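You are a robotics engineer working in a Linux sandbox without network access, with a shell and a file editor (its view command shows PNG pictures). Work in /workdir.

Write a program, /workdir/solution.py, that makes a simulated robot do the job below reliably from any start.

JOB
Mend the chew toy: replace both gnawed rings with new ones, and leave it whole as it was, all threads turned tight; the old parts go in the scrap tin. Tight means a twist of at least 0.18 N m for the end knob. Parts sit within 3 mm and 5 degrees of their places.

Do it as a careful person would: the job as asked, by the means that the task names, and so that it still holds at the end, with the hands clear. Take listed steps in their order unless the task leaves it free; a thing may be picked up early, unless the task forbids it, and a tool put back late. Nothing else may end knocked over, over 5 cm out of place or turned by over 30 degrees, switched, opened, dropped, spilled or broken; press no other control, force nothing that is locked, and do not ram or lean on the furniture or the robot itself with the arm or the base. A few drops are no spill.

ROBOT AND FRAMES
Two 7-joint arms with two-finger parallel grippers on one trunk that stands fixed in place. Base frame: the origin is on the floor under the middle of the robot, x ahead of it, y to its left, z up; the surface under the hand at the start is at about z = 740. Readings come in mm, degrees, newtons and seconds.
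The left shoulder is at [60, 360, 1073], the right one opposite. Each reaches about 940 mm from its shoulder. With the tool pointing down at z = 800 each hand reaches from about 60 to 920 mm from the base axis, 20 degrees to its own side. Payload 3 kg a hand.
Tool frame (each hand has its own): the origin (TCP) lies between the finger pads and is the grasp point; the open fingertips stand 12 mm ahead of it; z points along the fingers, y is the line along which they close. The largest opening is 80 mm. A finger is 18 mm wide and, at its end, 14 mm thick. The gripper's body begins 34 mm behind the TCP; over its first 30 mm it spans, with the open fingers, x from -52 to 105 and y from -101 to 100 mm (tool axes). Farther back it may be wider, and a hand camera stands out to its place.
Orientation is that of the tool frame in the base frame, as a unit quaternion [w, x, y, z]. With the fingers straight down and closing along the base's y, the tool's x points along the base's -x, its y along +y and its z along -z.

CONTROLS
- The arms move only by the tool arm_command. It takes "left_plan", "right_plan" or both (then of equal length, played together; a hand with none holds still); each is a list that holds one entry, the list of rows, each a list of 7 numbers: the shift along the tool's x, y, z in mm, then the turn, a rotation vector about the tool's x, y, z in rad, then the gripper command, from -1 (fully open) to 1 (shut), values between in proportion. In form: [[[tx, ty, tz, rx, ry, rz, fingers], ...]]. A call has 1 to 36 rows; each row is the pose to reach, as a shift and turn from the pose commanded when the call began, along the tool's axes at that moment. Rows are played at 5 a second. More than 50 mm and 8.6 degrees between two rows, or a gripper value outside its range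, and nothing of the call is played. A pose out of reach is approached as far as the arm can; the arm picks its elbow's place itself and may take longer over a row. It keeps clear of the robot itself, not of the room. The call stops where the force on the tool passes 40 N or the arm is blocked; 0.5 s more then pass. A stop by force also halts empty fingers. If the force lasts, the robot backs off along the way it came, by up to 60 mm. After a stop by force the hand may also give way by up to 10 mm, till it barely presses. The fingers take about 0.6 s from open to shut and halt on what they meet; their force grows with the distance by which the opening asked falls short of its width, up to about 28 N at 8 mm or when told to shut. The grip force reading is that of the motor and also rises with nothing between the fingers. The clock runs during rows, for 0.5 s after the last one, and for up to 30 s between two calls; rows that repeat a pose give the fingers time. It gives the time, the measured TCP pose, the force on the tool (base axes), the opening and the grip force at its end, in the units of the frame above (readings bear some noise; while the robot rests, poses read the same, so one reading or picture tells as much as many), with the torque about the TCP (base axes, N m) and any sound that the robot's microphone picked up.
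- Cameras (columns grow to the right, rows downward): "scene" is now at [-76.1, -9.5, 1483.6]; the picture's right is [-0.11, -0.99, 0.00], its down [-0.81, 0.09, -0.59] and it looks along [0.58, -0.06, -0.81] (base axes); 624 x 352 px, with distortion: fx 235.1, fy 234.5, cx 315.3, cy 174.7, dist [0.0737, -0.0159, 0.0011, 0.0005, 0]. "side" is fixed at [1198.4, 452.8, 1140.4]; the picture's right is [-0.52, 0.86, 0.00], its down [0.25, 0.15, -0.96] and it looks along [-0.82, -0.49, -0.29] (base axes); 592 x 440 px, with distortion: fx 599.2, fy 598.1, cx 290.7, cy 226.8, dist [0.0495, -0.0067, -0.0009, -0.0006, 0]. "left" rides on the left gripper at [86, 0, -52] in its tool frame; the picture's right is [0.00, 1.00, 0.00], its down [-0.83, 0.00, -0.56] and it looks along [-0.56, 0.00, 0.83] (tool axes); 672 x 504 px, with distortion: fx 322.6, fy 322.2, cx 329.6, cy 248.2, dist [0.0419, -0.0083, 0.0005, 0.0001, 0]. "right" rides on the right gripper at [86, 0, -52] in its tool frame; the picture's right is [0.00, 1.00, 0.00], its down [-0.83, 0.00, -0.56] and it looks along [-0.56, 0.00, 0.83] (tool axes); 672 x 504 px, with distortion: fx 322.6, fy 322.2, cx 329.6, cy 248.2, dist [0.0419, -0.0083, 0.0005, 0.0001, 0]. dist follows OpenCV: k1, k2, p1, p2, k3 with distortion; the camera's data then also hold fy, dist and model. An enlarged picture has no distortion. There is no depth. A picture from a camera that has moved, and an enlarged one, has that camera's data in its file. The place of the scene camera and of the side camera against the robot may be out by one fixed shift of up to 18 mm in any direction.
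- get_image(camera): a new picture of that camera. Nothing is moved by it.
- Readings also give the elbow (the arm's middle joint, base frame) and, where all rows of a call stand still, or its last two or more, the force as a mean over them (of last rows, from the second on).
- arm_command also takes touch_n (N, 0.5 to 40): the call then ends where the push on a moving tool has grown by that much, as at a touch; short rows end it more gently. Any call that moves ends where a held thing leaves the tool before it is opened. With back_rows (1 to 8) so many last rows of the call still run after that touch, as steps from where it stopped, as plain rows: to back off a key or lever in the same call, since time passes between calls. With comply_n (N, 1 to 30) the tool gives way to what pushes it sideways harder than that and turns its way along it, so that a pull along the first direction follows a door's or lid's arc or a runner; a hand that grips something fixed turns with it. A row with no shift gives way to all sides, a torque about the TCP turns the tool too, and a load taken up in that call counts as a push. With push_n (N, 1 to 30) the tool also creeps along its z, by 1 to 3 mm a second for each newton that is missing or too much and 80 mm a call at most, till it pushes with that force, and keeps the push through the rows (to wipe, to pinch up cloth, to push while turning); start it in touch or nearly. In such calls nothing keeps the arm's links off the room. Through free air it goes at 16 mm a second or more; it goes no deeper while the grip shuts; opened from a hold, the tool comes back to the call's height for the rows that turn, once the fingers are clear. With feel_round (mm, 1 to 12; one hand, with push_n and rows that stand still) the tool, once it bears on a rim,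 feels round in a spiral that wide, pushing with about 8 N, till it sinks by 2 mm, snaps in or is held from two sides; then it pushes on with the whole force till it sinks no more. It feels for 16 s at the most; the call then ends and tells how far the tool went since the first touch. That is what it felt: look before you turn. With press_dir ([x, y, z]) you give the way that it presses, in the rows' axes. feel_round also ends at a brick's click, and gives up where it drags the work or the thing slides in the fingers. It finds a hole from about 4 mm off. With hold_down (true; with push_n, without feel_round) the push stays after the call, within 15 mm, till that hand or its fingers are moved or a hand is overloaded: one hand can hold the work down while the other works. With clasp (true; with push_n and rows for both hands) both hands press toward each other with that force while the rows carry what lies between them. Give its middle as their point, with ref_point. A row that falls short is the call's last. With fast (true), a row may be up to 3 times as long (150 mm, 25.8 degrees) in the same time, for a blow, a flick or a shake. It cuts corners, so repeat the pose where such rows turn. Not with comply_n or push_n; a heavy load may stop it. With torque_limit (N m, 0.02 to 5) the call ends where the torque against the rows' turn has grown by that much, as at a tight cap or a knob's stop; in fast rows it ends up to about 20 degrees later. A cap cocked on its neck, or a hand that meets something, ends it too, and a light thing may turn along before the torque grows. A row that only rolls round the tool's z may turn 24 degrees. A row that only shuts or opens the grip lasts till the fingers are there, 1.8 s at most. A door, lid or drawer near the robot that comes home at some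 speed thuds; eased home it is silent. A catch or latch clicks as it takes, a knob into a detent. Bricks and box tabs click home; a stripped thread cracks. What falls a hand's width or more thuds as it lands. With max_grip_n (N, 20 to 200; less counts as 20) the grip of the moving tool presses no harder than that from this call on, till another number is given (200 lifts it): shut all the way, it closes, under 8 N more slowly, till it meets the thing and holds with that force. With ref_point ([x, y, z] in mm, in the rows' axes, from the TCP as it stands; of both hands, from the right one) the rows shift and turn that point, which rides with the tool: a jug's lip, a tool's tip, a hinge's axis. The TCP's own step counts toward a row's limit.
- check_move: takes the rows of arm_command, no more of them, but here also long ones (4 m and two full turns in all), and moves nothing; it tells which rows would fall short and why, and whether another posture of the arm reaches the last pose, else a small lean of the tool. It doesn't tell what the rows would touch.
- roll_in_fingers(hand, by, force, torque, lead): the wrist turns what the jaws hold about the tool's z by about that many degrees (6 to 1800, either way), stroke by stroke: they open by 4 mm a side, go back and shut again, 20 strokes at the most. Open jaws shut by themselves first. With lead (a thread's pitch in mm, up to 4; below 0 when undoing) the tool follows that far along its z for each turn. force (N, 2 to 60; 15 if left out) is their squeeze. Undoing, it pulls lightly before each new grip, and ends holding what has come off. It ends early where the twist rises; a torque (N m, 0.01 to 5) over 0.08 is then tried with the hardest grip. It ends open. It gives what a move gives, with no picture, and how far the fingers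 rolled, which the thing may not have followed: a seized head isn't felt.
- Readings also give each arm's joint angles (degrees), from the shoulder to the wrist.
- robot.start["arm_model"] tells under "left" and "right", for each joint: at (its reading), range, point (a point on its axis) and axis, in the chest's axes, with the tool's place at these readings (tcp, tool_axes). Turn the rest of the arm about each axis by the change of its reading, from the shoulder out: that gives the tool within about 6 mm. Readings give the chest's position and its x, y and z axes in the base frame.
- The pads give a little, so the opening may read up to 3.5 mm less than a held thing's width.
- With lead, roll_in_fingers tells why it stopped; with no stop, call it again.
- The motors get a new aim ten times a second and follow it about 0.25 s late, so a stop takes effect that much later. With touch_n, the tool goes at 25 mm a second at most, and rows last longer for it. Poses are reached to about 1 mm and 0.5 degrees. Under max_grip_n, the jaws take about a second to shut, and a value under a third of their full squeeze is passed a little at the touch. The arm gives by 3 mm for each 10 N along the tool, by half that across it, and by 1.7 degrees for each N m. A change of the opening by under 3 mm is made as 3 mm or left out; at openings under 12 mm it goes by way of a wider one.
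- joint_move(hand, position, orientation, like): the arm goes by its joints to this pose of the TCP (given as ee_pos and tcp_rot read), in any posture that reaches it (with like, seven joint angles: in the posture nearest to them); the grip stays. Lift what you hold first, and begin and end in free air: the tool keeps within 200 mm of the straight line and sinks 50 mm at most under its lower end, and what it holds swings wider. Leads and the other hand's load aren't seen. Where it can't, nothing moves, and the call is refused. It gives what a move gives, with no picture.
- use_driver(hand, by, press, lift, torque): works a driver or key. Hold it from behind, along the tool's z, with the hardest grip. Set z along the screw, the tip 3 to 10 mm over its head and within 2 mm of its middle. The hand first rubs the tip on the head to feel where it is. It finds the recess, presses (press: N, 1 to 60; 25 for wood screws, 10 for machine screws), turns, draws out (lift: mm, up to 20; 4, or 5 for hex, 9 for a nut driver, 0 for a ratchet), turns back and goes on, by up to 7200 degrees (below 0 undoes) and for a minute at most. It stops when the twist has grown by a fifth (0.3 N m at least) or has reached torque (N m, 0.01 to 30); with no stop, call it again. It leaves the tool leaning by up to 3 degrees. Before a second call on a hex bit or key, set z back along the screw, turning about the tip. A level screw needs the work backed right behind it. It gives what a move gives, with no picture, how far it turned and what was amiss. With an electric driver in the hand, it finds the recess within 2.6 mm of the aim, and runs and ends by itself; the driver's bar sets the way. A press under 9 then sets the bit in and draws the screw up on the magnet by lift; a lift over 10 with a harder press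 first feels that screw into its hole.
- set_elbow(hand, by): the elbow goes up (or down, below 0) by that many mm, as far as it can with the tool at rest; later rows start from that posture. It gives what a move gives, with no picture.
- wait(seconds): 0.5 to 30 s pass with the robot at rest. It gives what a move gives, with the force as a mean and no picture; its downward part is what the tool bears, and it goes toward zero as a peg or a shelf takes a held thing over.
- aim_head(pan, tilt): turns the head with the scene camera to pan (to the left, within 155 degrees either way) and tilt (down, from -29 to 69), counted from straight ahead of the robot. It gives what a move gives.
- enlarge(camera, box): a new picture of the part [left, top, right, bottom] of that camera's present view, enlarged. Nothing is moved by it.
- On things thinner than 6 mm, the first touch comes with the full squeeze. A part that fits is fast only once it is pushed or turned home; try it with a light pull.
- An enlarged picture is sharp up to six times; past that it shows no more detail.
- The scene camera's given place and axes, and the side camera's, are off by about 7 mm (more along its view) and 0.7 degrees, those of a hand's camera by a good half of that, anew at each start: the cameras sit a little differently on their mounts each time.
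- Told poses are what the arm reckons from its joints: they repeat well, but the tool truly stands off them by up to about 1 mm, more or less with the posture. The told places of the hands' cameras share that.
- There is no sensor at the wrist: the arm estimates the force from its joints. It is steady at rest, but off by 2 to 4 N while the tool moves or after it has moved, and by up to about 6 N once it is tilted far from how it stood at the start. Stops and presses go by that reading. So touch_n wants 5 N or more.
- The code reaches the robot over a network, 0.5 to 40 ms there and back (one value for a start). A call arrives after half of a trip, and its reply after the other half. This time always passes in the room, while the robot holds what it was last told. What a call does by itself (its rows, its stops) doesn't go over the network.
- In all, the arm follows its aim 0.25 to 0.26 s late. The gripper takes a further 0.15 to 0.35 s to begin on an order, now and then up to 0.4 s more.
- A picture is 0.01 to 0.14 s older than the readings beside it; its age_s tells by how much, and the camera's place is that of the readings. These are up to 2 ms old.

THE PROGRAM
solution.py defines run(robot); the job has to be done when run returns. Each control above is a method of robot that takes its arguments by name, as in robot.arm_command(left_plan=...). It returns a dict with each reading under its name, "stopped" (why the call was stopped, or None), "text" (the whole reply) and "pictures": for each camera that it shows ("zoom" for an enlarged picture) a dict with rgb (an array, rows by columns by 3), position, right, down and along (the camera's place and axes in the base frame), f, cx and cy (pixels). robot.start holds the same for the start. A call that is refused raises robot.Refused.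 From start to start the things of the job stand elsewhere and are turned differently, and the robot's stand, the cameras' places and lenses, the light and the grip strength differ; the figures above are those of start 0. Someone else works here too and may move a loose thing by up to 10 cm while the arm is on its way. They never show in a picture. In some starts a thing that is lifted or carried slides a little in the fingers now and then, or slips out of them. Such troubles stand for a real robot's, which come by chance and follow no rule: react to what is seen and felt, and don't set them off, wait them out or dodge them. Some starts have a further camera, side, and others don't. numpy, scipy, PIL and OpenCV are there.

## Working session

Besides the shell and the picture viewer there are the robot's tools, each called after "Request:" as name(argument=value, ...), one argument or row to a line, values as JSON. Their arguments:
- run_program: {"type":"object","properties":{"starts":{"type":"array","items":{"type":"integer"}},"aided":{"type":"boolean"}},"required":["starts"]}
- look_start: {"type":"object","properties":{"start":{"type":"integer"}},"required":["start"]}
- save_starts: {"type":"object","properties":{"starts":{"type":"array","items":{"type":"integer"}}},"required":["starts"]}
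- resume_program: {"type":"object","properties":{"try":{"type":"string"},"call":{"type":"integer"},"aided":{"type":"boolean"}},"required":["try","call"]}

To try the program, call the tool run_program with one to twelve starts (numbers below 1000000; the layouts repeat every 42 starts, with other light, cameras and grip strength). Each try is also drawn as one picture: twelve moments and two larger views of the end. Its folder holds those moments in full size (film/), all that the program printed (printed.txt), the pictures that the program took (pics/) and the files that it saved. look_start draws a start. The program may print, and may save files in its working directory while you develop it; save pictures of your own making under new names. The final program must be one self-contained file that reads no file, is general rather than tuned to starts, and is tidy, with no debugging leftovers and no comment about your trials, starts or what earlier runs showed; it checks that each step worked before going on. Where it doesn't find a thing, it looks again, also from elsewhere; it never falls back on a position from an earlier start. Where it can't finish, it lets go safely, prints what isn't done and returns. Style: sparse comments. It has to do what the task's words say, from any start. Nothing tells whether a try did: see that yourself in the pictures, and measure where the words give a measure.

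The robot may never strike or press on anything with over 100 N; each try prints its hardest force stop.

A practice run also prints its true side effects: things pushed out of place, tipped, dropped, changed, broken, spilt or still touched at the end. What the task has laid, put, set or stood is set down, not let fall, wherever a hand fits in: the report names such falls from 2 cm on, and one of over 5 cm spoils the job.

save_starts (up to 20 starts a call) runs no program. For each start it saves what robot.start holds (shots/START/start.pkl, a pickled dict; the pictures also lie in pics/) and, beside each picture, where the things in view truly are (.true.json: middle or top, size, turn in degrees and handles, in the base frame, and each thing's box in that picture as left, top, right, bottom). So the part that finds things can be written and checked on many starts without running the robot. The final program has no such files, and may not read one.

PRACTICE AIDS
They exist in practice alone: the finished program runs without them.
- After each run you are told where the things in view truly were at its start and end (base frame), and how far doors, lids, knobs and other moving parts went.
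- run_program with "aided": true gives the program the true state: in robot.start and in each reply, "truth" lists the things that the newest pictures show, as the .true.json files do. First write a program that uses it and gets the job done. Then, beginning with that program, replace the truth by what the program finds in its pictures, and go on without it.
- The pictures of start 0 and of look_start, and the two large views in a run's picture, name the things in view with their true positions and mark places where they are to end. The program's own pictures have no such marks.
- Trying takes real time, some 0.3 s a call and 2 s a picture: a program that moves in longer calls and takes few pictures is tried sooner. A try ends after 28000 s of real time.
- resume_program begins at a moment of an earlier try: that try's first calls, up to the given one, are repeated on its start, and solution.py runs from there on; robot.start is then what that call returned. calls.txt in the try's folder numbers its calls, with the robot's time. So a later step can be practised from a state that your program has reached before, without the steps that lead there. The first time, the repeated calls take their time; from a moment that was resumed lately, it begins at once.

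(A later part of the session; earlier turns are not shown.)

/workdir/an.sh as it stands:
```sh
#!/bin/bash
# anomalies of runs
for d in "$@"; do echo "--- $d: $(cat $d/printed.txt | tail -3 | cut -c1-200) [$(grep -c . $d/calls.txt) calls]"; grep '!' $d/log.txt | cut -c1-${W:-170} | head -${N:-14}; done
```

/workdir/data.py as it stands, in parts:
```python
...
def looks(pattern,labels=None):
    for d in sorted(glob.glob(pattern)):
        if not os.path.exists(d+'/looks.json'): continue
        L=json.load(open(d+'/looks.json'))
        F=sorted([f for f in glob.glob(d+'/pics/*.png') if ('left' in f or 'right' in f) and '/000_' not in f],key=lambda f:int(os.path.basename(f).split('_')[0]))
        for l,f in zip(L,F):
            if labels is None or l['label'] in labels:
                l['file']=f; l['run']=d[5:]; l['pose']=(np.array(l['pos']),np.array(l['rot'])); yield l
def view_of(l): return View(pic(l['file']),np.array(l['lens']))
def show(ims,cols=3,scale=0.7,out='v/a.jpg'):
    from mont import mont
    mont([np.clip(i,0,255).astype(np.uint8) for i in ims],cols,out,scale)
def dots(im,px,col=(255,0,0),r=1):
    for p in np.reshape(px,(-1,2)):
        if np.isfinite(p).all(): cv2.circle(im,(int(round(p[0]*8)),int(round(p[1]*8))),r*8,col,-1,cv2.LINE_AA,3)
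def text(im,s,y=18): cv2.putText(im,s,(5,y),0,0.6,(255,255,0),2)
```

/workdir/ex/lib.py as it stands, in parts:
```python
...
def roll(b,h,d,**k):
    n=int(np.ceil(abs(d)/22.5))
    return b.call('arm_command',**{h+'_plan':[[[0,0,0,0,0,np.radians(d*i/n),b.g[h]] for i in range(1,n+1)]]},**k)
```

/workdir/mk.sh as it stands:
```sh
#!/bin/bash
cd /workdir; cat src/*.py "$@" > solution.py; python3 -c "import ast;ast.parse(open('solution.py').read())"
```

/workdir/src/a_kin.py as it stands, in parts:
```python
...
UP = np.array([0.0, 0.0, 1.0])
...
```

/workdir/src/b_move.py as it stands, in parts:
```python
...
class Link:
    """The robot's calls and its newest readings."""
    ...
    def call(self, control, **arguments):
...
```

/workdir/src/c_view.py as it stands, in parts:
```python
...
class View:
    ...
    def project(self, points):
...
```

Request:
run_program(
  starts=[2,6,13,19,36,3],
  aided=true,
)

```text
start 2: the program ran to its end; ended at 324 s after 237 calls; force stops 0; side effects: ct gnawed2 was dropped, not set down; picture: runs/033_start2/film.png
truly, at the start (base frame, mm): chew toy axle middle [666.0, -34.0, 797.0], turned -173.0 degrees; nub ring middle [666.0, -34.0, 777.0], turned -173.0 degrees; new treat ring middle [694.0, 110.0, 747.0], turned 116.0 degrees; spacer ring middle [666.0, -34.0, 805.0], turned -173.0 degrees; new treat ring middle [884.0, -85.0, 747.0], turned -1.0 degrees; nub ring middle [666.0, -34.0, 833.0], turned -173.0 degrees; end knob middle [666.0, -34.0, 855.0], turned -173.0 degrees; gnawed ring middle [666.0, -34.0, 791.0], turned -173.0 degrees; gnawed ring middle [666.0, -34.0, 819.0], turned -173.0 degrees; scrap top [416.0, 79.0, 744.0], turned 165.0 degrees; leaflet middle [483.0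, -229.0, 873.0], turned 169.0 degrees; scrap tin middle [416.0, 79.0, 751.0], turned 165.0 degrees; folded teal t-shirt middle [824.0, -428.0, 771.0], turned -13.0 degrees
truly, at the end (base frame, mm): chew toy axle middle [671.0, -42.0, 797.0], turned -157.0 degrees; nub ring middle [671.0, -42.0, 777.0], turned -157.0 degrees; new treat ring middle [694.0, 110.0, 747.0], turned 116.0 degrees; spacer ring middle [671.0, -42.0, 805.0], turned -157.0 degrees; new treat ring middle [884.0, -85.0, 747.0], turned -1.0 degrees; nub ring middle [766.0, 24.0, 747.0], turned -145.0 degrees; end knob middle [586.0, 115.0, 755.0], turned 95.0 degrees; gnawed ring middle [671.0, -42.0, 791.0], turned -157.0 degrees; gnawed ring middle [685.0, 18.0, 747.0], turned -154.0 degrees; scrap top [416.0, 79.0, 744.0], turned 165.0 degrees; leaflet middle [483.0, -229.0, 873.0], turned 169.0 degrees
Not done, since the fingers missed gnawed 2: move gnawed 2 to the tin; move spacer to the table; move gnawed 1 to the tin; move treat 1 to the axle; move spacer to the axle; move treat 2 to the axle; move nub 2 to the axle; screw the knob on tight

start 6: the program ran to its end; ended at 631 s after 482 calls; force stops 0; side effects: none; picture: runs/033_start6/film.png
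truly, at the start (base frame, mm): chew toy axle middle [743.0, 90.0, 797.0], turned -109.0 degrees; nub ring middle [743.0, 90.0, 777.0], turned -109.0 degrees; new treat ring middle [615.0, -5.0, 747.0], turned 54.0 degrees; spacer ring middle [743.0, 90.0, 805.0], turned -109.0 degrees; new treat ring middle [801.0, 197.0, 747.0], turned -25.0 degrees; nub ring middle [743.0, 90.0, 833.0], turned -109.0 degrees; end knob middle [743.0, 90.0, 855.0], turned -109.0 degrees; gnawed ring middle [743.0, 90.0, 791.0], turned -109.0 degrees; gnawed ring middle [743.0, 90.0, 819.0], turned -109.0 degrees; scrap top [457.0, 73.0, 744.0], turned 179.0 degrees; leaflet middle [620.0, -239.0, 873.0], turned -178.0 degrees; scrap tin middle [457.0, 73.0, 751.0], turned 179.0 degrees
truly, at the end (base frame, mm): chew toy axle middle [739.0, 89.0, 797.0], turned -101.0 degrees; nub ring middle [738.0, 88.0, 777.0], turned -101.0 degrees; new treat ring middle [739.0, 88.0, 819.0], turned 59.0 degrees; spacer ring middle [739.0, 88.0, 805.0], turned 119.0 degrees; new treat ring middle [738.0, 88.0, 791.0], turned -50.0 degrees; nub ring middle [739.0, 88.0, 833.0], turned -102.0 degrees; end knob middle [739.0, 89.0, 855.0], turned -108.0 degrees; gnawed ring middle [456.0, 42.0, 751.0], turned -117.0 degrees; gnawed ring middle [457.0, 103.0, 751.0], turned -73.0 degrees; scrap top [457.0, 73.0, 744.0], turned 179.0 degrees
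The chew toy is mended.

start 13: the program ran to its end; ended at 631 s after 491 calls; force stops 0; side effects: none; picture: runs/033_start13/film.png
truly, at the start (base frame, mm): chew toy axle middle [757.0, 74.0, 797.0], turned 145.0 degrees; nub ring middle [757.0, 74.0, 777.0], turned 145.0 degrees; new treat ring middle [641.0, 108.0, 747.0], turned -152.0 degrees; spacer ring middle [757.0, 74.0, 805.0], turned 145.0 degrees; new treat ring middle [671.0, -34.0, 747.0], turned -5.0 degrees; nub ring middle [757.0, 74.0, 833.0], turned 145.0 degrees; end knob middle [757.0, 74.0, 855.0], turned 145.0 degrees; gnawed ring middle [757.0, 74.0, 791.0], turned 145.0 degrees; gnawed ring middle [757.0, 74.0, 819.0], turned 145.0 degrees; scrap top [399.0, -24.0, 744.0], turned -165.0 degrees; leaflet middle [602.0, -230.0, 873.0], turned -165.0 degrees
truly, at the end (base frame, mm): chew toy axle middle [759.0, 76.0, 797.0], turned 146.0 degrees; nub ring middle [759.0, 75.0, 777.0], turned 146.0 degrees; new treat ring middle [759.0, 75.0, 791.0], turned -171.0 degrees; spacer ring middle [759.0, 75.0, 805.0], turned 156.0 degrees; new treat ring middle [760.0, 76.0, 819.0], turned 8.0 degrees; nub ring middle [759.0, 75.0, 833.0], turned 153.0 degrees; end knob middle [759.0, 76.0, 855.0], turned -132.0 degrees; gnawed ring middle [392.0, 3.0, 751.0], turned 108.0 degrees; gnawed ring middle [407.0, -50.0, 751.0], turned 129.0 degrees; scrap top [399.0, -24.0, 744.0], turned -165.0 degrees
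The chew toy is mended.

start 19: the program ran to its end; ended at 166 s after 122 calls; force stops 0; side effects: ct end is still touched; picture: runs/033_start19/film.png
truly, at the start (base frame, mm): chew toy axle middle [769.0, 138.0, 797.0], turned -143.0 degrees; nub ring middle [769.0, 138.0, 777.0], turned -143.0 degrees; new treat ring middle [841.0, 205.0, 747.0], turned 134.0 degrees; spacer ring middle [769.0, 138.0, 805.0], turned -143.0 degrees; new treat ring middle [535.0, -90.0, 747.0], turned 6.0 degrees; nub ring middle [769.0, 138.0, 833.0], turned -143.0 degrees; end knob middle [769.0, 138.0, 855.0], turned -143.0 degrees; gnawed ring middle [769.0, 138.0, 791.0], turned -143.0 degrees; gnawed ring middle [769.0, 138.0, 819.0], turned -143.0 degrees; scrap top [646.0, 67.0, 744.0], turned -152.0 degrees; leaflet middle [725.0, -306.0, 873.0], turned -150.0 degrees; scrap tin middle [646.0, 67.0, 751.0], turned -152.0 degrees
truly, at the end (base frame, mm): chew toy axle middle [771.0, 138.0, 797.0], turned -120.0 degrees; nub ring middle [771.0, 138.0, 777.0], turned -120.0 degrees; new treat ring middle [841.0, 205.0, 747.0], turned 134.0 degrees; spacer ring middle [771.0, 138.0, 805.0], turned -120.0 degrees; new treat ring middle [535.0, -90.0, 747.0], turned 6.0 degrees; nub ring middle [771.0, 138.0, 833.0], turned -120.0 degrees; end knob middle [380.0, 449.0, 1148.0], turned 50.0 degrees; gnawed ring middle [771.0, 138.0, 791.0], turned -120.0 degrees; gnawed ring middle [771.0, 138.0, 819.0], turned -120.0 degrees; scrap top [646.0, 67.0, 744.0], turned -152.0 degrees
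Not done, since the table is out of reach: move knob to the table; move nub 2 to the table; move gnawed 2 to the tin; move spacer to the table; move gnawed 1 to the tin; move treat 1 to the axle; move spacer to the axle; move treat 2 to the axle; move nub 2 to the axle; screw the knob on tight

start 36: the program ran to its end; ended at 418 s after 331 calls; force stops 0; side effects: none; picture: runs/033_start36/film.png
truly, at the start (base frame, mm): chew toy axle middle [637.0, 145.0, 797.0], turned -88.0 degrees; nub ring middle [637.0, 145.0, 777.0], turned -88.0 degrees; new treat ring middle [682.0, 39.0, 747.0], turned -172.0 degrees; spacer ring middle [637.0, 145.0, 805.0], turned -88.0 degrees; new treat ring middle [746.0, 86.0, 747.0], turned -137.0 degrees; nub ring middle [637.0, 145.0, 833.0], turned -88.0 degrees; end knob middle [637.0, 145.0, 855.0], turned -88.0 degrees; gnawed ring middle [637.0, 145.0, 791.0], turned -88.0 degrees; gnawed ring middle [637.0, 145.0, 819.0], turned -88.0 degrees; scrap top [389.0, 103.0, 744.0], turned -171.0 degrees; leaflet middle [572.0, -143.0, 873.0], turned -175.0 degrees; scrap tin middle [389.0, 103.0, 751.0], turned -171.0 degrees
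truly, at the end (base frame, mm): chew toy axle middle [640.0, 145.0, 797.0], turned -64.0 degrees; nub ring middle [640.0, 145.0, 777.0], turned -64.0 degrees; new treat ring middle [640.0, 145.0, 791.0], turned -143.0 degrees; spacer ring middle [640.0, 145.0, 805.0], turned -64.0 degrees; new treat ring middle [747.0, 86.0, 747.0], turned -135.0 degrees; nub ring middle [688.0, 242.0, 747.0], turned -24.0 degrees; end knob middle [788.0, 196.0, 755.0], turned 162.0 degrees; gnawed ring middle [393.0, 73.0, 751.0], turned -96.0 degrees; gnawed ring middle [385.0, 131.0, 751.0], turned -73.0 degrees; scrap top [389.0, 103.0, 744.0], turned -171.0 degrees
Not done, since the fingers missed treat 2: move treat 2 to the axle; move nub 2 to the axle; screw the knob on tight

start 3: the program ran to its end; ended at 575 s after 440 calls; force stops 0; side effects: none; picture: runs/033_start3/film.png
truly, at the start (base frame, mm): chew toy axle middle [580.0, 87.0, 797.0], turned -143.0 degrees; nub ring middle [580.0, 87.0, 777.0], turned -143.0 degrees; new treat ring middle [544.0, -23.0, 747.0], turned 146.0 degrees; spacer ring middle [580.0, 87.0, 805.0], turned -143.0 degrees; new treat ring middle [768.0, -120.0, 747.0], turned 65.0 degrees; nub ring middle [580.0, 87.0, 833.0], turned -143.0 degrees; end knob middle [580.0, 87.0, 855.0], turned -143.0 degrees; gnawed ring middle [580.0, 87.0, 791.0], turned -143.0 degrees; gnawed ring middle [580.0, 87.0, 819.0], turned -143.0 degrees; scrap top [373.0, -25.0, 744.0], turned -171.0 degrees; leaflet middle [575.0, -307.0, 873.0], turned -172.0 degrees; scrap tin middle [373.0, -25.0, 751.0], turned -171.0 degrees
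truly, at the end (base frame, mm): chew toy axle middle [582.0, 87.0, 797.0], turned -114.0 degrees; nub ring middle [582.0, 88.0, 777.0], turned -114.0 degrees; new treat ring middle [582.0, 87.0, 791.0], turned 166.0 degrees; spacer ring middle [582.0, 87.0, 805.0], turned -94.0 degrees; new treat ring middle [582.0, 87.0, 819.0], turned 145.0 degrees; nub ring middle [582.0, 87.0, 833.0], turned 94.0 degrees; end knob middle [582.0, 87.0, 855.0], turned 101.0 degrees; gnawed ring middle [378.0, -53.0, 751.0], turned -109.0 degrees; gnawed ring middle [369.0, 4.0, 751.0], turned -115.0 degrees; scrap top [373.0, -25.0, 744.0], turned -171.0 degrees; leaflet middle [575.0, -308.0, 873.0], turned -173.0 degrees
The chew toy is mended.
```

```bash
cd /workdir && N=16 ./an.sh runs/033*; sed -n '/bring gnawed 2/,$p' runs/033_start2/log.txt | cut -c1-170 | head -40;  sed -n '/bring treat 2/,$p' runs/033_start36/log.txt | cut -c1-170 | head -14
```

```text
--- runs/033_start13: The chew toy is mended. [488 calls]
440 !! TROUBLE in call : it found no way there; nothing moved < call
441 !! TROUBLE in call : it found no way there; nothing moved < call
442 !! TROUBLE in call : it found no way there; nothing moved < call
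443 !! TROUBLE in make_tight : the right arm could not get through < make_tight travel
--- runs/033_start19: Not done, since the table is out of reach: move knob to the table; move nub 2 to the table; move gnawed 2 to the tin; move spacer to the table; move gnawed 1 to the tin; move treat 1 to the axle; move [122 calls]
120 !! TROUBLE in approach : the table is out of reach < approach
120 !! TROUBLE in approach : the table is out of reach < approach
120 !! TROUBLE in approach : the table is out of reach < approach
120 !! TROUBLE in approach : the table is out of reach < approach
120 !! TROUBLE in approach : the table is out of reach < approach
120 !! TROUBLE in approach : the table is out of reach < approach
120 !! TROUBLE in approach : the table is out of reach < approach
120 !! TROUBLE in approach : the table is out of reach < approach
120 !! TROUBLE in approach : the table is out of reach < approach
120 !! TROUBLE in approach : the table is out of reach < approach
120 !! TROUBLE in approach : the table is out of reach < approach
120 !! TROUBLE in approach : the table is out of reach < approach
120 !! TROUBLE in approach : the table is out of reach < approach
120 !! TROUBLE in approach : the table is out of reach < approach
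120 !! TROUBLE in approach : the table is out of reach < approach
120 !! TROUBLE in approach : the table is out of reach < approach
--- runs/033_start2: Not done, since the fingers missed gnawed 2: move gnawed 2 to the tin; move spacer to the table; move gnawed 1 to the tin; move treat 1 to the axle; move spacer to the axle; move treat 2 to the axle;  [237 calls]
9 !  posture off by 13 [ 16.3  -0.5   4.8 110.4  24.6  75.4  73.7] [3.7, -0.5, 17.4, 110.3, 24.5, 75.5, 73.7]
164 !  # arm_command | stopped in row 2 (left hand): the held thing left the tool; the commanded pose is now the measured one | []
164 !! TROUBLE in close_on : stopped in row 2 (left hand): the held thing left the tool; the commanded pose is now the measured one < close_on grip play
174 !! TROUBLE in bring : the part left the fingers < bring take pull_off move play check_load
176 !  # arm_command | None | ['heard: thud']
184 !  # arm_command | stopped in row 2 (left hand): the held thing left the tool; the commanded pose is now the measured one | []
184 !! TROUBLE in close_on : stopped in row 2 (left hand): the held thing left the tool; the commanded pose is now the measured one < close_on grip play
186 !  # arm_command | None | ['heard: thud']
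195 !! TROUBLE in close_on : the fingers missed gnawed 2 < close_on
205 !  # arm_command | stopped in row 2 (left hand): the held thing left the tool; the commanded pose is now the measured one | []
205 !! TROUBLE in close_on : stopped in row 2 (left hand): the held thing left the tool; the commanded pose is now the measured one < close_on grip play
207 !  # arm_command | None | ['heard: thud']
215 !! TROUBLE in close_on : the fingers missed gnawed 2 < close_on
224 !! TROUBLE in close_on : the fingers missed gnawed 2 < close_on
233 !! TROUBLE in close_on : the fingers missed gnawed 2 < close_on
--- runs/033_start3: The chew toy is mended. [440 calls]
124 !  slide knob joint_move [ 1.3 -0.3 -1.8  0. ] [ 0.8  0.1 -1.4  5. ]
125 !  slide knob joint_move [ 0.8  0.1 -1.4  5. ] [ 0.9  0.1 -1.5  0. ]
143 !  slide nub 2 joint_move [ 3.3 -0.3 -9.5  0. ] [ -1.3  -0.3 -10.3  24. ]
145 !  slide nub 2 joint_move [-0.6 -2.2 -9.8 25. ] [ 3.9  0.3 -9.3  0. ]
246 !  slide treat 2 joint_move [ 2.9  0.4 -9.7  1. ] [ 1.4 -0.6 -9.3  9. ]
247 !  slide treat 2 joint_move [ 1.4 -0.6 -9.3  9. ] [ 3.1 -0.1 -9.5  0. ]
291 !  # arm_command | stopped in row 6 (left hand): the force on the tool changed by as much as was asked; the commanded pose now lies on the row's line, as far along as
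--- runs/033_start36: Not done, since the fingers missed treat 2: move treat 2 to the axle; move nub 2 to the axle; screw the knob on tight [331 calls]
208 !  slide gnawed 1 arm_command [  0.9   0.  -10.8  14. ] [  0.7  -0.4 -15.4  17. ]
262 !  # arm_command | stopped in row 2 (left hand): the held thing left the tool; the commanded pose is now the measured one | []
262 !! TROUBLE in close_on : stopped in row 2 (left hand): the held thing left the tool; the commanded pose is now the measured one < close_on grip play
270 !! TROUBLE in close_on : the fingers missed treat 2 < close_on
280 !! TROUBLE in close_on : the fingers missed treat 2 < close_on
288 !! TROUBLE in close_on : the fingers missed treat 2 < close_on
298 !! TROUBLE in close_on : the fingers missed treat 2 < close_on
307 !! TROUBLE in close_on : the fingers missed treat 2 < close_on
316 !! TROUBLE in close_on : the fingers missed treat 2 < close_on
326 !! TROUBLE in close_on : the fingers missed treat 2 < close_on
--- runs/033_start6: The chew toy is mended. [479 calls]
168 !  slide gnawed 2 joint_move [ 3.9 -0.3 -9.   0. ] [  1.4  -0.2 -10.2  12. ]
184 !  slide spacer joint_move [ 3.9  0.3 -9.6  0. ] [-4.9 -2.1 -8.5 47. ]
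185 !  slide spacer joint_move [-4.9 -2.1 -8.5 47. ] [-5.6  1.  -8.1 55. ]
186 !  slide spacer joint_move [-5.6  1.  -8.1 55. ] [-2.2  3.6 -9.4 36. ]
187 !  slide spacer joint_move [-2.2  3.6 -9.4 36. ] [ 3.3 -0.2 -9.4  0. ]
430 !! TROUBLE in call : it found no way there; nothing moved < call
431 !! TROUBLE in call : it found no way there; nothing moved < call
432 !! TROUBLE in call : it found no way there; nothing moved < call
433 !! TROUBLE in make_tight : the right arm could not get through < make_tight travel
157 == bring gnawed 2 tin t 197.6
161    note toy True 1.00 [667.8 -32.3   0. ] chew t [668, -34, 797] y-155 t0
161       at left [686.9  22.2 884.1] heading -110 clear [128.7]
164 !  # arm_command | stopped in row 2 (left hand): the held thing left the tool; the commanded pose is now the measured one | []
164 !! TROUBLE in close_on : stopped in row 2 (left hand): the held thing left the tool; the commanded pose is now the measured one < close_on grip play
164 == back_off t 207.9 [668.9 -29.6 828.3] 40.5
166 == bring gnawed 2 tin t 211.8
169    note toy True 1.00 [667.5 -32.5   0. ] chew t [667, -34, 797] y-155 t0
169       at left [687.8  22.1 884. ] heading -110 clear [127.3]
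172       grip left gnawed 2 41.9 1.2
174 !! TROUBLE in bring : the part left the fingers < bring take pull_off move play check_load
174 == back_off t 224.0 [686.8  21.8 884.4] 41.9
176 !  # arm_command | None | ['heard: thud']
176 == bring gnawed 2 tin t 226.5
176 == recover gnawed 2 t 226.5 [687.   21.7 904.6] 75.9
177    note gnawed 2 True 0.75 0.40 0.33 [685.8  18.4   0. ] gnawed [667, -33, 791] y-155 t0 | gnawed [686, 19, 747] y-154 t0
181    note gnawed 2 True 0.81 0.41 0.27 [685.7  18.8   0. ] gnawed [667, -33, 791] y-155 t0 | gnawed [686, 19, 747] y-154 t0
181       at left [684.9  21.  806.1] heading -70 clear [11.9]
184 !  # arm_command | stopped in row 2 (left hand): the held thing left the tool; the commanded pose is now the measured one | []
184 !! TROUBLE in close_on : stopped in row 2 (left hand): the held thing left the tool; the commanded pose is now the measured one < close_on grip play
184 == back_off t 236.4 [684.9  22.  755.8] 39.1
186 !  # arm_command | None | ['heard: thud']
186 == bring gnawed 2 tin t 242.1
189    note gnawed 2 True 0.77 0.50 0.23 [685.6  18.5   0. ] gnawed [667, -33, 791] y-155 t0 | gnawed [686, 19, 747] y-154 t0
189       at left [685.1  22.1 805.8] heading -70 clear [12.9]
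195 !! TROUBLE in close_on : the fingers missed gnawed 2 < close_on
195 == back_off t 253.0 [684.4  21.3 756.1] 63.9
197 == bring gnawed 2 tin t 258.5
200    note gnawed 2 True 0.75 0.42 0.30 [685.5  18.9   0. ] gnawed [671, -42, 791] y-157 t0 | gnawed [686, 19, 747] y-153 t0
200       at left [683.9  21.3 806.4] heading -60 clear [5.4]
205 !  # arm_command | stopped in row 2 (left hand): the held thing left the tool; the commanded pose is now the measured one | []
205 !! TROUBLE in close_on : stopped in row 2 (left hand): the held thing left the tool; the commanded pose is now the measured one < close_on grip play
205 == back_off t 268.1 [684.   21.6 756. ] 39.1
207 !  # arm_command | None | ['heard: thud']
207 == bring gnawed 2 tin t 273.8
210    note gnawed 2 True 0.74 0.39 0.32 [685.   18.1   0. ] gnawed [671, -42, 791] y-157 t0 | gnawed [685, 18, 747] y-154 t0
210       at left [684.5  21.6 806.4] heading -60 clear [5.8]
215 !! TROUBLE in close_on : the fingers missed gnawed 2 < close_on
215 == back_off t 283.5 [683.5  20.8 756. ] 63.9
217 == bring gnawed 2 tin t 289.2
252 == bring treat 2 axle t 320.7
257    note treat 2 True 1.00 0.27 [745.9  86.1   0. ] new tr [640, 145, 791] y-143 t0 | new tr [746, 86, 747] y-137 t0
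257       at left [745.4  81.7 806.8] heading 60 clear [17.4]
262 !  # arm_command | stopped in row 2 (left hand): the held thing left the tool; the commanded pose is now the measured one | []
262 !! TROUBLE in close_on : stopped in row 2 (left hand): the held thing left the tool; the commanded pose is now the measured one < close_on grip play
262 == back_off t 334.7 [744.8  83.2 755.1] 41.4
264 == bring treat 2 axle t 338.1
266    note treat 2 True 1.00 0.42 [746.7  85.9   0. ] new tr [640, 145, 791] y-143 t0 | new tr [746, 86, 747] y-136 t0
266       at left [744.9  83.6 806.4] heading 60 clear [15.4]
270 !! TROUBLE in close_on : the fingers missed treat 2 < close_on
270 == back_off t 344.8 [745.2  83.5 755.9] 63.9
272 == bring treat 2 axle t 348.1
274    note treat 2 True 1.00 [747.   86.1   0. ] new tr [640, 145, 791] y-143 t0 | new tr [747, 86, 747] y-136 t0
274       at left [745.2  83.  806.4] heading 60 clear [16.5]
```

```bash
cd /workdir && grep -h "grip " runs/03[123]*/log.txt | awk '{print $4,$5,$6,$7}' | sort | tr '\n' ';'; echo; sed -n '258,272p' runs/033_start36/calls.txt | cut -c1-220; python3 - <<'E'
exec(open('data.py').read())
ims=[]
for pat,ns in (('runs/033_start2',(161,177,181)),('runs/033_start36',(257,266)),('runs/033_start19',(10,))):
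  for l in looks(pat):
    if l['n'] in ns:
        v=view_of(l); im=v.rgb.astype(np.uint8).copy(); text(im,f"{l['run']} {l['n']} {l['label']}"); ims.append(im)
        if '19' in pat:
            b=np.load(pat+'/bare.npy'); dots(im,v.project(b*[1,1,0]+740*UP))
show(ims,3,0.9)
import pickle
for s in (2,5,36):
    for t in json.load(open(glob.glob(f'shots/{s}/pics/*scene.true.json')[0]))['things'] if isinstance(json.load(open(glob.glob(f'shots/{s}/pics/*scene.true.json')[0])),dict) else json.load(open(glob.glob(f'shots/{s}/pics/*scene.true.json')[0])):
        if 'ring' in t['name']: print(s,t['name'],t.get('size'),end='; ')
    print()
E
head -22 runs/033_start19/log.txt | cut -c1-200
```

```text
gnawed 1 42.4 5.8;gnawed 1 42.6 6.8;gnawed 1 43.0 11.9;gnawed 1 43.0 6.4;gnawed 1 43.2 8.7;gnawed 1 43.3 10.0;gnawed 1 43.3 8.7;gnawed 1 43.4 4.6;gnawed 2 41.9 1.2;gnawed 2 42.9 10.6;gnawed 2 43.0 6.6;gnawed 2 43.0 9.0;gnawed 2 43.0 9.1;gnawed 2 43.2 10.1;gnawed 2 43.2 8.8;gnawed 2 43.4 5.7;gnawed 2 43.4 8.0;in close_on : stopped;in close_on : stopped;in close_on : stopped;in close_on : stopped;nub 2 50.5 9.7;nub 2 50.6 7.7;nub 2 50.8 9.9;nub 2 51.0 7.3;nub 2 51.1 5.7;nub 2 51.3 10.8;nub 2 51.7 12.3;nub 2 51.9 14.4;nub 2 52.4 9.3;nub 2 52.6 21.8;nub 2 52.9 19.0;nub 2 52.9 20.0;nub 2 53.1 20.0;nub 2 53.1 20.5;nub 2 53.1 21.4;nub 2 53.1 21.8;nub 2 53.2 20.6;spacer 50.6 8.0 ;spacer 50.6 9.5 ;spacer 50.7 7.1 ;spacer 50.8 6.6 ;spacer 50.9 12.2 ;spacer 51.2 10.5 ;spacer 51.5 13.2 ;spacer 51.8 14.4 ;spacer 51.8 6.6 ;spacer 51.9 11.9 ;spacer 52.0 12.4 ;spacer 52.7 22.4 ;spacer 52.9 11.6 ;spacer 52.9 18.1 ;spacer 53.0 17.3 ;spacer 53.3 21.7 ;treat 1 42.8 5.5;treat 1 42.9 5.5;treat 1 42.9 6.9;treat 1 43.0 5.4;treat 1 43.0 6.7;treat 1 43.2 5.4;treat 1 43.4 9.1;treat 1 43.5 8.9;treat 2 42.6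 5.8;treat 2 43.2 11.6;treat 2 43.2 8.6;treat 2 43.3 8.9;treat 2 43.5 8.0;treat 2 43.7 7.0;treat 2 43.9 5.3;
258 329.5 s arm_command
259 331.0 s arm_command
260 331.7 s arm_command
261 332.4 s arm_command
262 334.7 s arm_command
263 336.6 s arm_command
264 338.1 s arm_command
265 339.7 s joint_move
266 339.7 s get_image
267 340.7 s arm_command
268 342.2 s arm_command
269 343.5 s arm_command
270 344.8 s arm_command
271 346.8 s arm_command
272 348.1 s arm_command
2 nub ring [54.0, 54.0, 14.0]; 2 new treat ring [46.0, 46.0, 14.0]; 2 spacer ring [54.0, 54.0, 14.0]; 2 new treat ring [46.0, 46.0, 14.0]; 2 nub ring [54.0, 54.0, 14.0]; 2 gnawed ring [46.0, 46.0, 14.0]; 2 gnawed ring [46.0, 46.0, 14.0]; 
5 nub ring [54.0, 54.0, 14.0]; 5 new treat ring [46.0, 46.0, 14.0]; 5 spacer ring [54.0, 54.0, 14.0]; 5 new treat ring [46.0, 46.0, 14.0]; 5 nub ring [54.0, 54.0, 14.0]; 5 gnawed ring [46.0, 46.0, 14.0]; 5 gnawed ring [46.0, 46.0, 14.0]; 
36 nub ring [54.0, 54.0, 14.0]; 36 new treat ring [46.0, 46.0, 14.0]; 36 spacer ring [54.0, 54.0, 14.0]; 36 new treat ring [46.0, 46.0, 14.0]; 36 nub ring [54.0, 54.0, 14.0]; 36 gnawed ring [46.0, 46.0, 14.0]; 36 gnawed ring [46.0, 46.0, 14.0]; 
0 == survey t 0 [ 577.6  287.9 1101.3] 79.9
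7    leaflet 1.00 [ 680.3 -216.3   28.9]
10    sights toy [('1.00', [773.0, 140.0, 0.0])]
10    sights tin [('0.99', [648.0, 67.0, 28.0])]
10    sights treat [('1.00', [538.0, -88.0, -0.0]), ('0.37', [658.0, 120.0, 0.0])]
15    sights toy [('1.00', [768.0, 137.0, -0.0])]
15    sights tin [('0.99', [645.0, 68.0, 28.0])]
15    sights treat [('1.00', [839.0, 205.0, 0.0]), ('0.96', [531.0, -90.0, -0.0])]
15    survey {'toy': array([773.2, 139.7]), 'treat 1': array([838.7, 205.1]), 'treat 2': array([537.9, -88.4])} [644.7  68.2  27.5] 2070
15 == bring knob table t 19.0
18    note toy True 0.99 [769.8 138.    0. ] chew t [769, 138, 797] y-143 t0
18       at left [729.6 148.7 907.4] heading -12 clear [144.5]
29       twist 266.0 T -0.19 F [ 0.9  0.8 14.3] p [769.4 137.2 857.9] aim [768.1 138.4 849.3]
43       twist 266.0 T -0.16 F [ 0.   2.4 13.5] p [770.2 142.3 859.1] aim [767.  140.7 850.6]
53       twist 266.0 T -0.31 F [ 1.3 -0.4 11.9] p [771.7 136.9 860.2] aim [769.2 138.3 852.6]
63       twist 266.0 T -0.28 F [ 0.3  1.1 11. ] p [770.6 138.6 861. ] aim [769.  138.7 853.8]
73       twist 266.0 T -0.32 F [-2.4  2.7 12.4] p [770.9 137.7 862.4] aim [769.4 138.4 854.7]
85       twist 266.0 T -0.12 F [-2.5  0.7 13.6] p [771.  138.2 864.2] aim [769.2 138.7 856.5]
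94       twist 266.0 T -0.18 F [-1.3 -0.1 11.7] p [770.6 137.5 865. ] aim [769.7 138.2 858.4]
105       twist 266.0 T -0.14 F [-2.8  0.7 12.8] p [771.3 138.2 865.6] aim [769.3 138.4 857.2]
115       twist 266.0 T -0.27 F [ 1.6  0.5 11.4] p [771.2 139.1 865.9] aim [769.4 138.4 859.6]
117    band 811.2 [769.7 138.4 866.5] chew t [770, 138, 797] y-120 t1 | end kn [770, 138, 865] y128 t0
```

View /workdir/v/a.jpg

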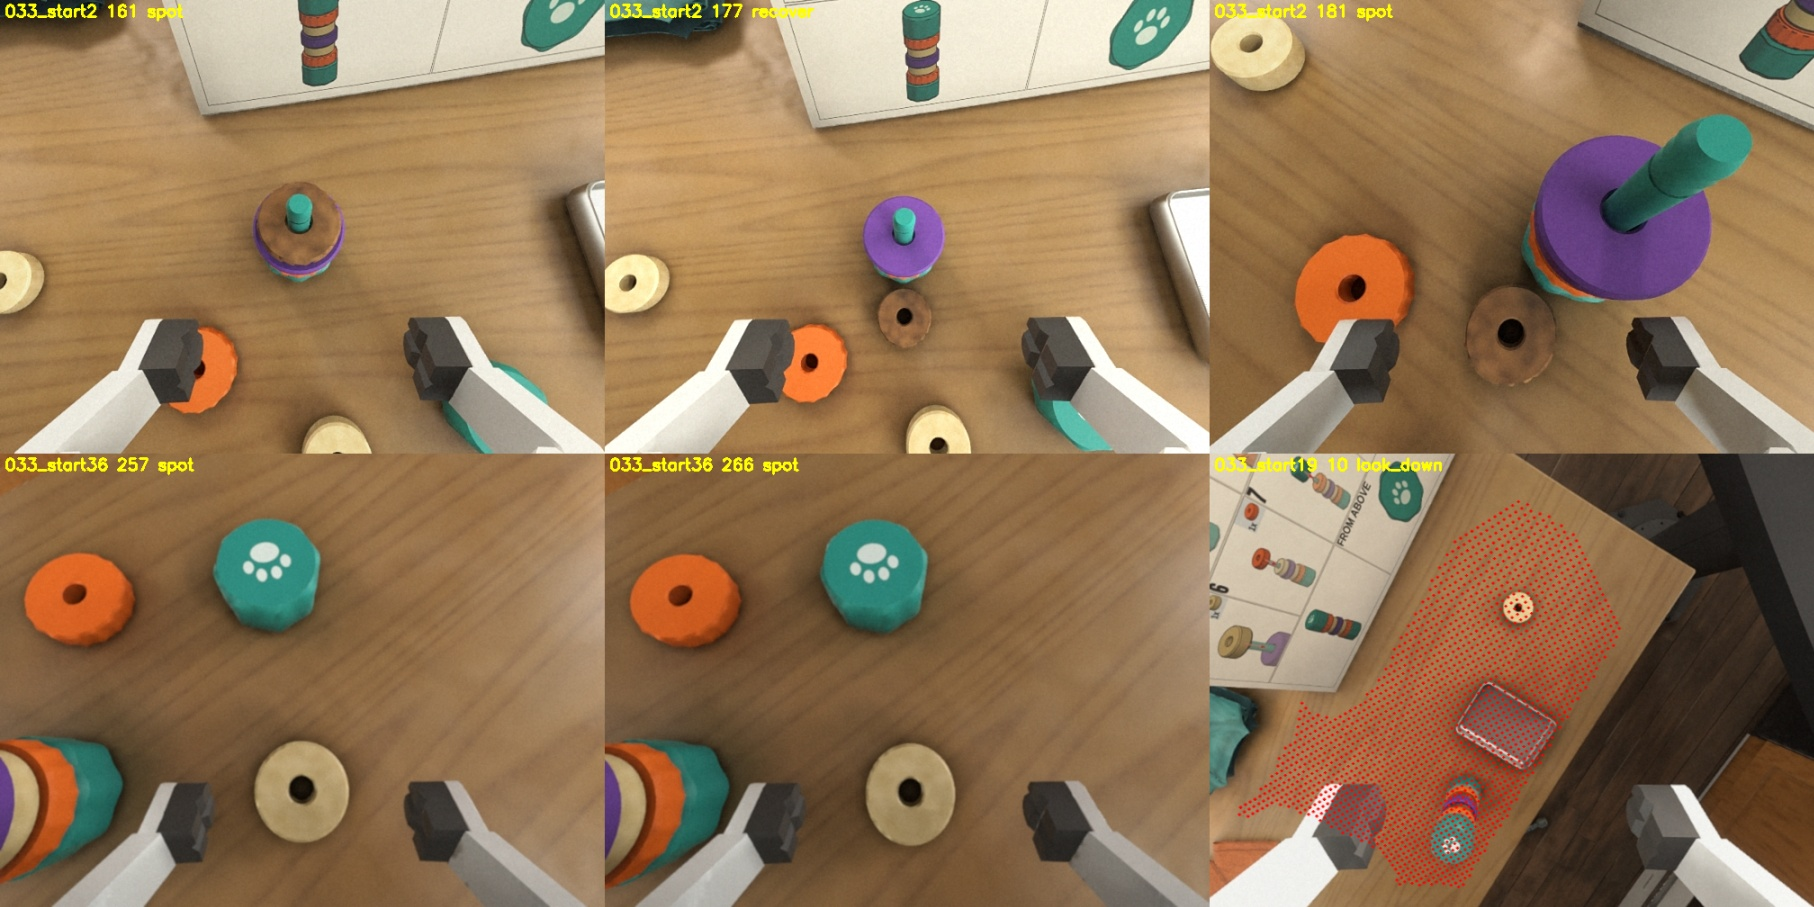

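```bash
cd /workdir && ls ex; cat > ex/g1.py <<'E'

def run(robot):
    L=Link(robot)
    def g(w,n=1,**k):
        r=L.call('arm_command',left_plan=[[[0,0,0,0,0,0,1-w/40]]*n],**k)
        print(f"{w}:{r['left_gripper_width']}/{r['left_gripper_force']} t{r['clock']}",r['stopped'] or '',end=' | ')
    def look(): L.call('get_image',camera='left')['pictures']['left']['rgb']
    look()
    g(41.5,2); look()
    for _ in range(4): g(41.5,3)
    look(); print()
    g(60,3); look()
    for _ in range(3): L.call('wait',seconds=10); look()
    print()
    for w in (47,44,41,41,41,38,38,38,35,35,35,60): g(w,2); look()
E
./mk.sh ex/g1.py
```

```text
aided.py
dbg.py
e1.py
e10.py
e11.py
e12.py
e13.py
e2.py
e3.py
e4.py
e5.py
e6.py
e7.py
e8.py
e9.py
lib.py
peek.py
t_routes.py
```

Request:
resume_program(
  try="033_start36",
  call=261,
  aided=true,
)

```text
start 36: the program ran to its end; ended at 386 s after 40 calls; force stops 0; side effects: none; picture: runs/034_start36/film.png
truly, at the start (base frame, mm): chew toy axle middle [637.0, 145.0, 797.0], turned -88.0 degrees; nub ring middle [637.0, 145.0, 777.0], turned -88.0 degrees; new treat ring middle [682.0, 39.0, 747.0], turned -172.0 degrees; spacer ring middle [637.0, 145.0, 805.0], turned -88.0 degrees; new treat ring middle [746.0, 86.0, 747.0], turned -137.0 degrees; nub ring middle [637.0, 145.0, 833.0], turned -88.0 degrees; end knob middle [637.0, 145.0, 855.0], turned -88.0 degrees; gnawed ring middle [637.0, 145.0, 791.0], turned -88.0 degrees; gnawed ring middle [637.0, 145.0, 819.0], turned -88.0 degrees; scrap top [389.0, 103.0, 744.0], turned -171.0 degrees; leaflet middle [572.0, -143.0, 873.0], turned -175.0 degrees; scrap tin middle [389.0, 103.0, 751.0], turned -171.0 degrees
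truly, at the end (base frame, mm): chew toy axle middle [640.0, 145.0, 797.0], turned -64.0 degrees; nub ring middle [640.0, 145.0, 777.0], turned -64.0 degrees; new treat ring middle [640.0, 145.0, 791.0], turned -143.0 degrees; spacer ring middle [640.0, 145.0, 805.0], turned -64.0 degrees; new treat ring middle [746.0, 86.0, 747.0], turned -136.0 degrees; nub ring middle [688.0, 242.0, 747.0], turned -24.0 degrees; end knob middle [788.0, 196.0, 755.0], turned 162.0 degrees; gnawed ring middle [393.0, 73.0, 751.0], turned -96.0 degrees; gnawed ring middle [385.0, 131.0, 751.0], turned -73.0 degrees; scrap top [389.0, 103.0, 744.0], turned -171.0 degrees; leaflet middle [573.0, -156.0, 873.0], turned -177.0 degrees; scrap tin middle [389.0, 103.0, 751.0], turned -171.0 degrees; folded teal t-shirt middle [966.0, -199.0, 771.0], turned 10.0 degrees; folded teal t-shirt middle [963.0, -201.0, 750.0], turned 7.0 degrees
41.5:41.4/0.1 t334.7 stopped in row 2 (left hand): the held thing left the tool; the commanded pose is now the measured one | 41.5:41.6/1.0 t335.8  | 41.5:41.6/0.8 t336.9  | 41.5:41.6/1.0 t338.0  | 41.5:41.6/0.8 t339.1  | 
60:59.6/0.0 t340.8  | 
47:46.7/0.0 t373.7  | 44:43.7/0.1 t375.1  | 41:41.2/1.3 t376.6  | 41:41.2/1.4 t377.5  | 41:41.2/1.7 t378.4  | 38:39.6/7.5 t379.7  | 38:39.6/7.6 t380.7  | 38:39.6/7.9 t381.6  | 35:38.6/16.3 t382.9  | 35:38.6/16.1 t383.8  | 35:38.6/16.0 t384.8  | 60:59.8/0.2 t385.9  |
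```

```bash
cd /workdir && cat > t_w.py <<'E'
exec(open('data.py').read())
F=sorted(f for f in glob.glob(sys.argv[1]+'/pics/*left.png'))
ims=[]
for f in F:
    im=cv2.imread(f)[:,:,::-1][285:500,200:470].copy(); text(im,os.path.basename(f)[:3]); ims.append(im)
show(ims,7,1.0)
E
python3 t_w.py runs/034_start36; grep -n -i "squash\|dent\|broke" -r runs/*/printed.txt runs/*/log.txt | head
```

```text
(no output)
```

View /workdir/v/a.jpg

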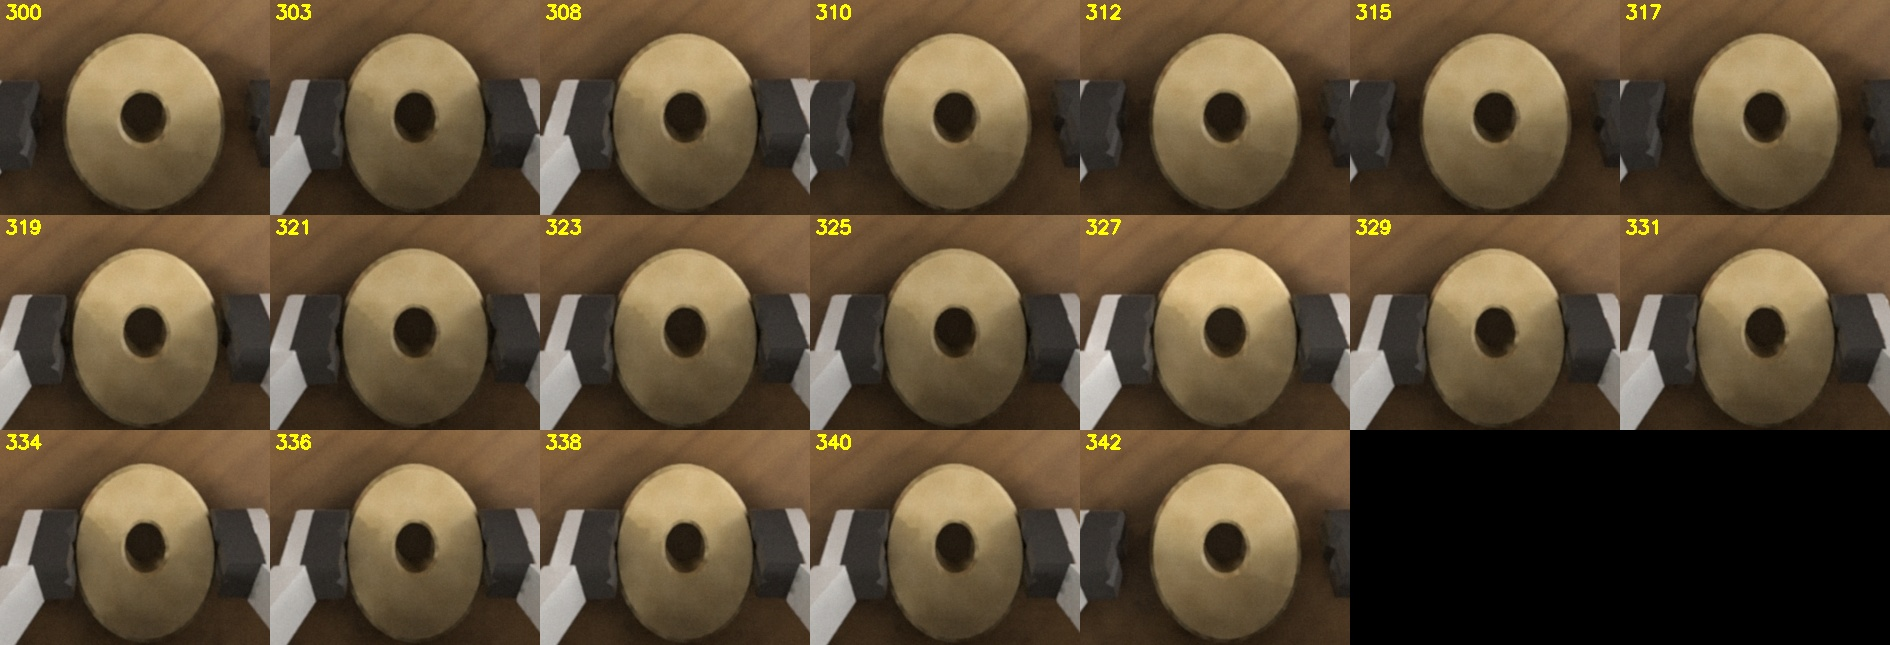

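```bash
cd /workdir && cat > ex/g1.py <<'E'

def run(robot):
    L=Link(robot)
    def g(*ws,**k):
        r=L.call('arm_command',left_plan=[[[0,0,0,0,0,0,1-w/40] for w in ws]],**k)
        print(f"{ws}:{r['left_gripper_width']}/{r['left_gripper_force']} t{r['clock']}",r['stopped'] or '',end=' | ')
    def look(): L.call('get_image',camera='left')['pictures']['left']['rgb']
    look()
    for seq in ((47.5,44.5,41.5),(48,45,42,39),(47.5,44.5,41.5,38.5,35.5),(47.5,44.5,41.5,38.5,35.5,32.5),(47.5,44.5,41.5,38.5,35.5,32.5,29.5)):
        for w in seq: g(w)
        g(60); look(); print()
E
./mk.sh ex/g1.py
```

```text
(no output)
```

Request:
resume_program(
  try="033_start36",
  call=261,
)

```text
start 36: the program ran to its end; ended at 367 s after 36 calls; force stops 0; side effects: ct treat2 broken; picture: runs/035_start36/film.png
truly, at the start (base frame, mm): chew toy axle middle [637.0, 145.0, 797.0], turned -88.0 degrees; nub ring middle [637.0, 145.0, 777.0], turned -88.0 degrees; new treat ring middle [682.0, 39.0, 747.0], turned -172.0 degrees; spacer ring middle [637.0, 145.0, 805.0], turned -88.0 degrees; new treat ring middle [746.0, 86.0, 747.0], turned -137.0 degrees; nub ring middle [637.0, 145.0, 833.0], turned -88.0 degrees; end knob middle [637.0, 145.0, 855.0], turned -88.0 degrees; gnawed ring middle [637.0, 145.0, 791.0], turned -88.0 degrees; gnawed ring middle [637.0, 145.0, 819.0], turned -88.0 degrees; scrap top [389.0, 103.0, 744.0], turned -171.0 degrees; leaflet middle [572.0, -143.0, 873.0], turned -175.0 degrees; scrap tin middle [389.0, 103.0, 751.0], turned -171.0 degrees
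truly, at the end (base frame, mm): chew toy axle middle [640.0, 145.0, 797.0], turned -64.0 degrees; nub ring middle [640.0, 145.0, 777.0], turned -64.0 degrees; new treat ring middle [640.0, 145.0, 791.0], turned -143.0 degrees; spacer ring middle [640.0, 145.0, 805.0], turned -64.0 degrees; new treat ring middle [746.0, 86.0, 747.0], turned -135.0 degrees; nub ring middle [688.0, 242.0, 747.0], turned -24.0 degrees; end knob middle [788.0, 196.0, 755.0], turned 162.0 degrees; gnawed ring middle [393.0, 73.0, 751.0], turned -96.0 degrees; gnawed ring middle [385.0, 131.0, 751.0], turned -73.0 degrees; scrap top [389.0, 103.0, 744.0], turned -171.0 degrees; leaflet middle [573.0, -156.0, 873.0], turned -177.0 degrees; scrap tin middle [389.0, 103.0, 751.0], turned -171.0 degrees; folded teal t-shirt middle [966.0, -199.0, 771.0], turned 10.0 degrees; folded teal t-shirt middle [963.0, -201.0, 750.0], turned 7.0 degrees
(47.5,):48.1/0.1 t333.9  | (44.5,):45.1/0.1 t335.1  | (41.5,):42.6/6.4 t336.5  | (60,):60.5/0.0 t337.6  | 
(48,):48.5/0.1 t338.7  | (45,):44.6/0.2 t339.9  | (42,):41.6/0.1 t341.9 stopped in row 1 (left hand): the held thing left the tool; the commanded pose is now the measured one | (39,):40.2/7.9 t343.0  | (60,):60.3/0.0 t344.1  | 
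(47.5,):47.1/0.0 t345.2  | (44.5,):44.2/0.0 t346.4  | (41.5,):41.6/1.4 t347.6  | (38.5,):40.2/7.9 t348.6  | (35.5,):38.6/16.1 t350.1  | (60,):59.6/0.0 t351.2  | 
(47.5,):47.6/0.1 t352.1  | (44.5,):44.6/0.0 t353.3  | (41.5,):41.6/0.5 t354.5  | (38.5,):39.8/6.4 t355.4  | (35.5,):38.6/16.0 t356.5  | (32.5,):36.8/19.7 t357.6  | (60,):59.8/0.0 t358.5  | 
(47.5,):47.6/0.0 t359.4  | (44.5,):44.6/0.1 t360.6  | (41.5,):41.6/0.1 t361.8  | (38.5,):35.6/21.9 t363.1 stopped in row 1 (left hand): the held thing left the tool; the commanded pose is now the measured one | (35.5,):33.1/24.1 t363.8  | (32.5,):34.5/7.5 t365.0  | (29.5,):33.6/16.4 t365.9  | (60,):59.6/0.2 t367.2  |
```

```bash
cd /workdir && python3 t_w.py runs/035_start36
```

```text
(no output)
```

View /workdir/v/a.jpg

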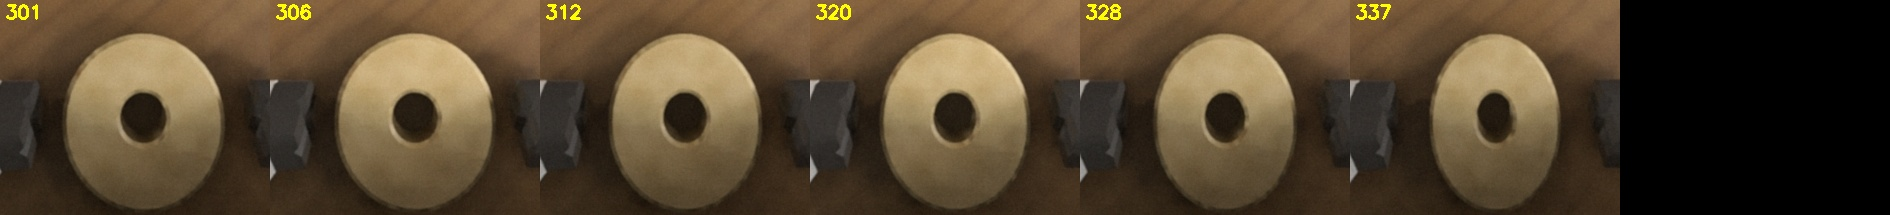

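```bash
cd /workdir && cat > ex/g1.py <<'E'

def run(robot):
    L=Link(robot)
    def g(*ws,up=0,say=True,**k):
        R=Rotation.from_quat(np.roll(L.state['left_tcp_rot'],-1)).as_matrix()
        r=L.call('arm_command',left_plan=[[[*(up*UP@R).tolist(),0,0,0,1-w/40] for w in ws]],**k)
        if say or r['stopped']: print(f"{r['left_gripper_width']}/{r['left_gripper_force']}",'EVENT' if r['stopped'] else '',end='|')
        return r['stopped']
    print(L.state['left_ee_pos'],L.state['left_contact_force'])
    for up in (2.5,-1.5,-1,-1):
        g(64,64,up=up,say=False); print('\nz',L.state['left_ee_pos'],L.state['left_contact_force'])
        for i in range(7):
            if g(41.5,41.5): return
            g(64,say=False)
        print(' slow',end=' ')
        for i in range(7):
            g(48,say=False); g(45,say=False)
            if g(42): return
            g(64,say=False)
E
./mk.sh ex/g1.py
```

```text
(no output)
```

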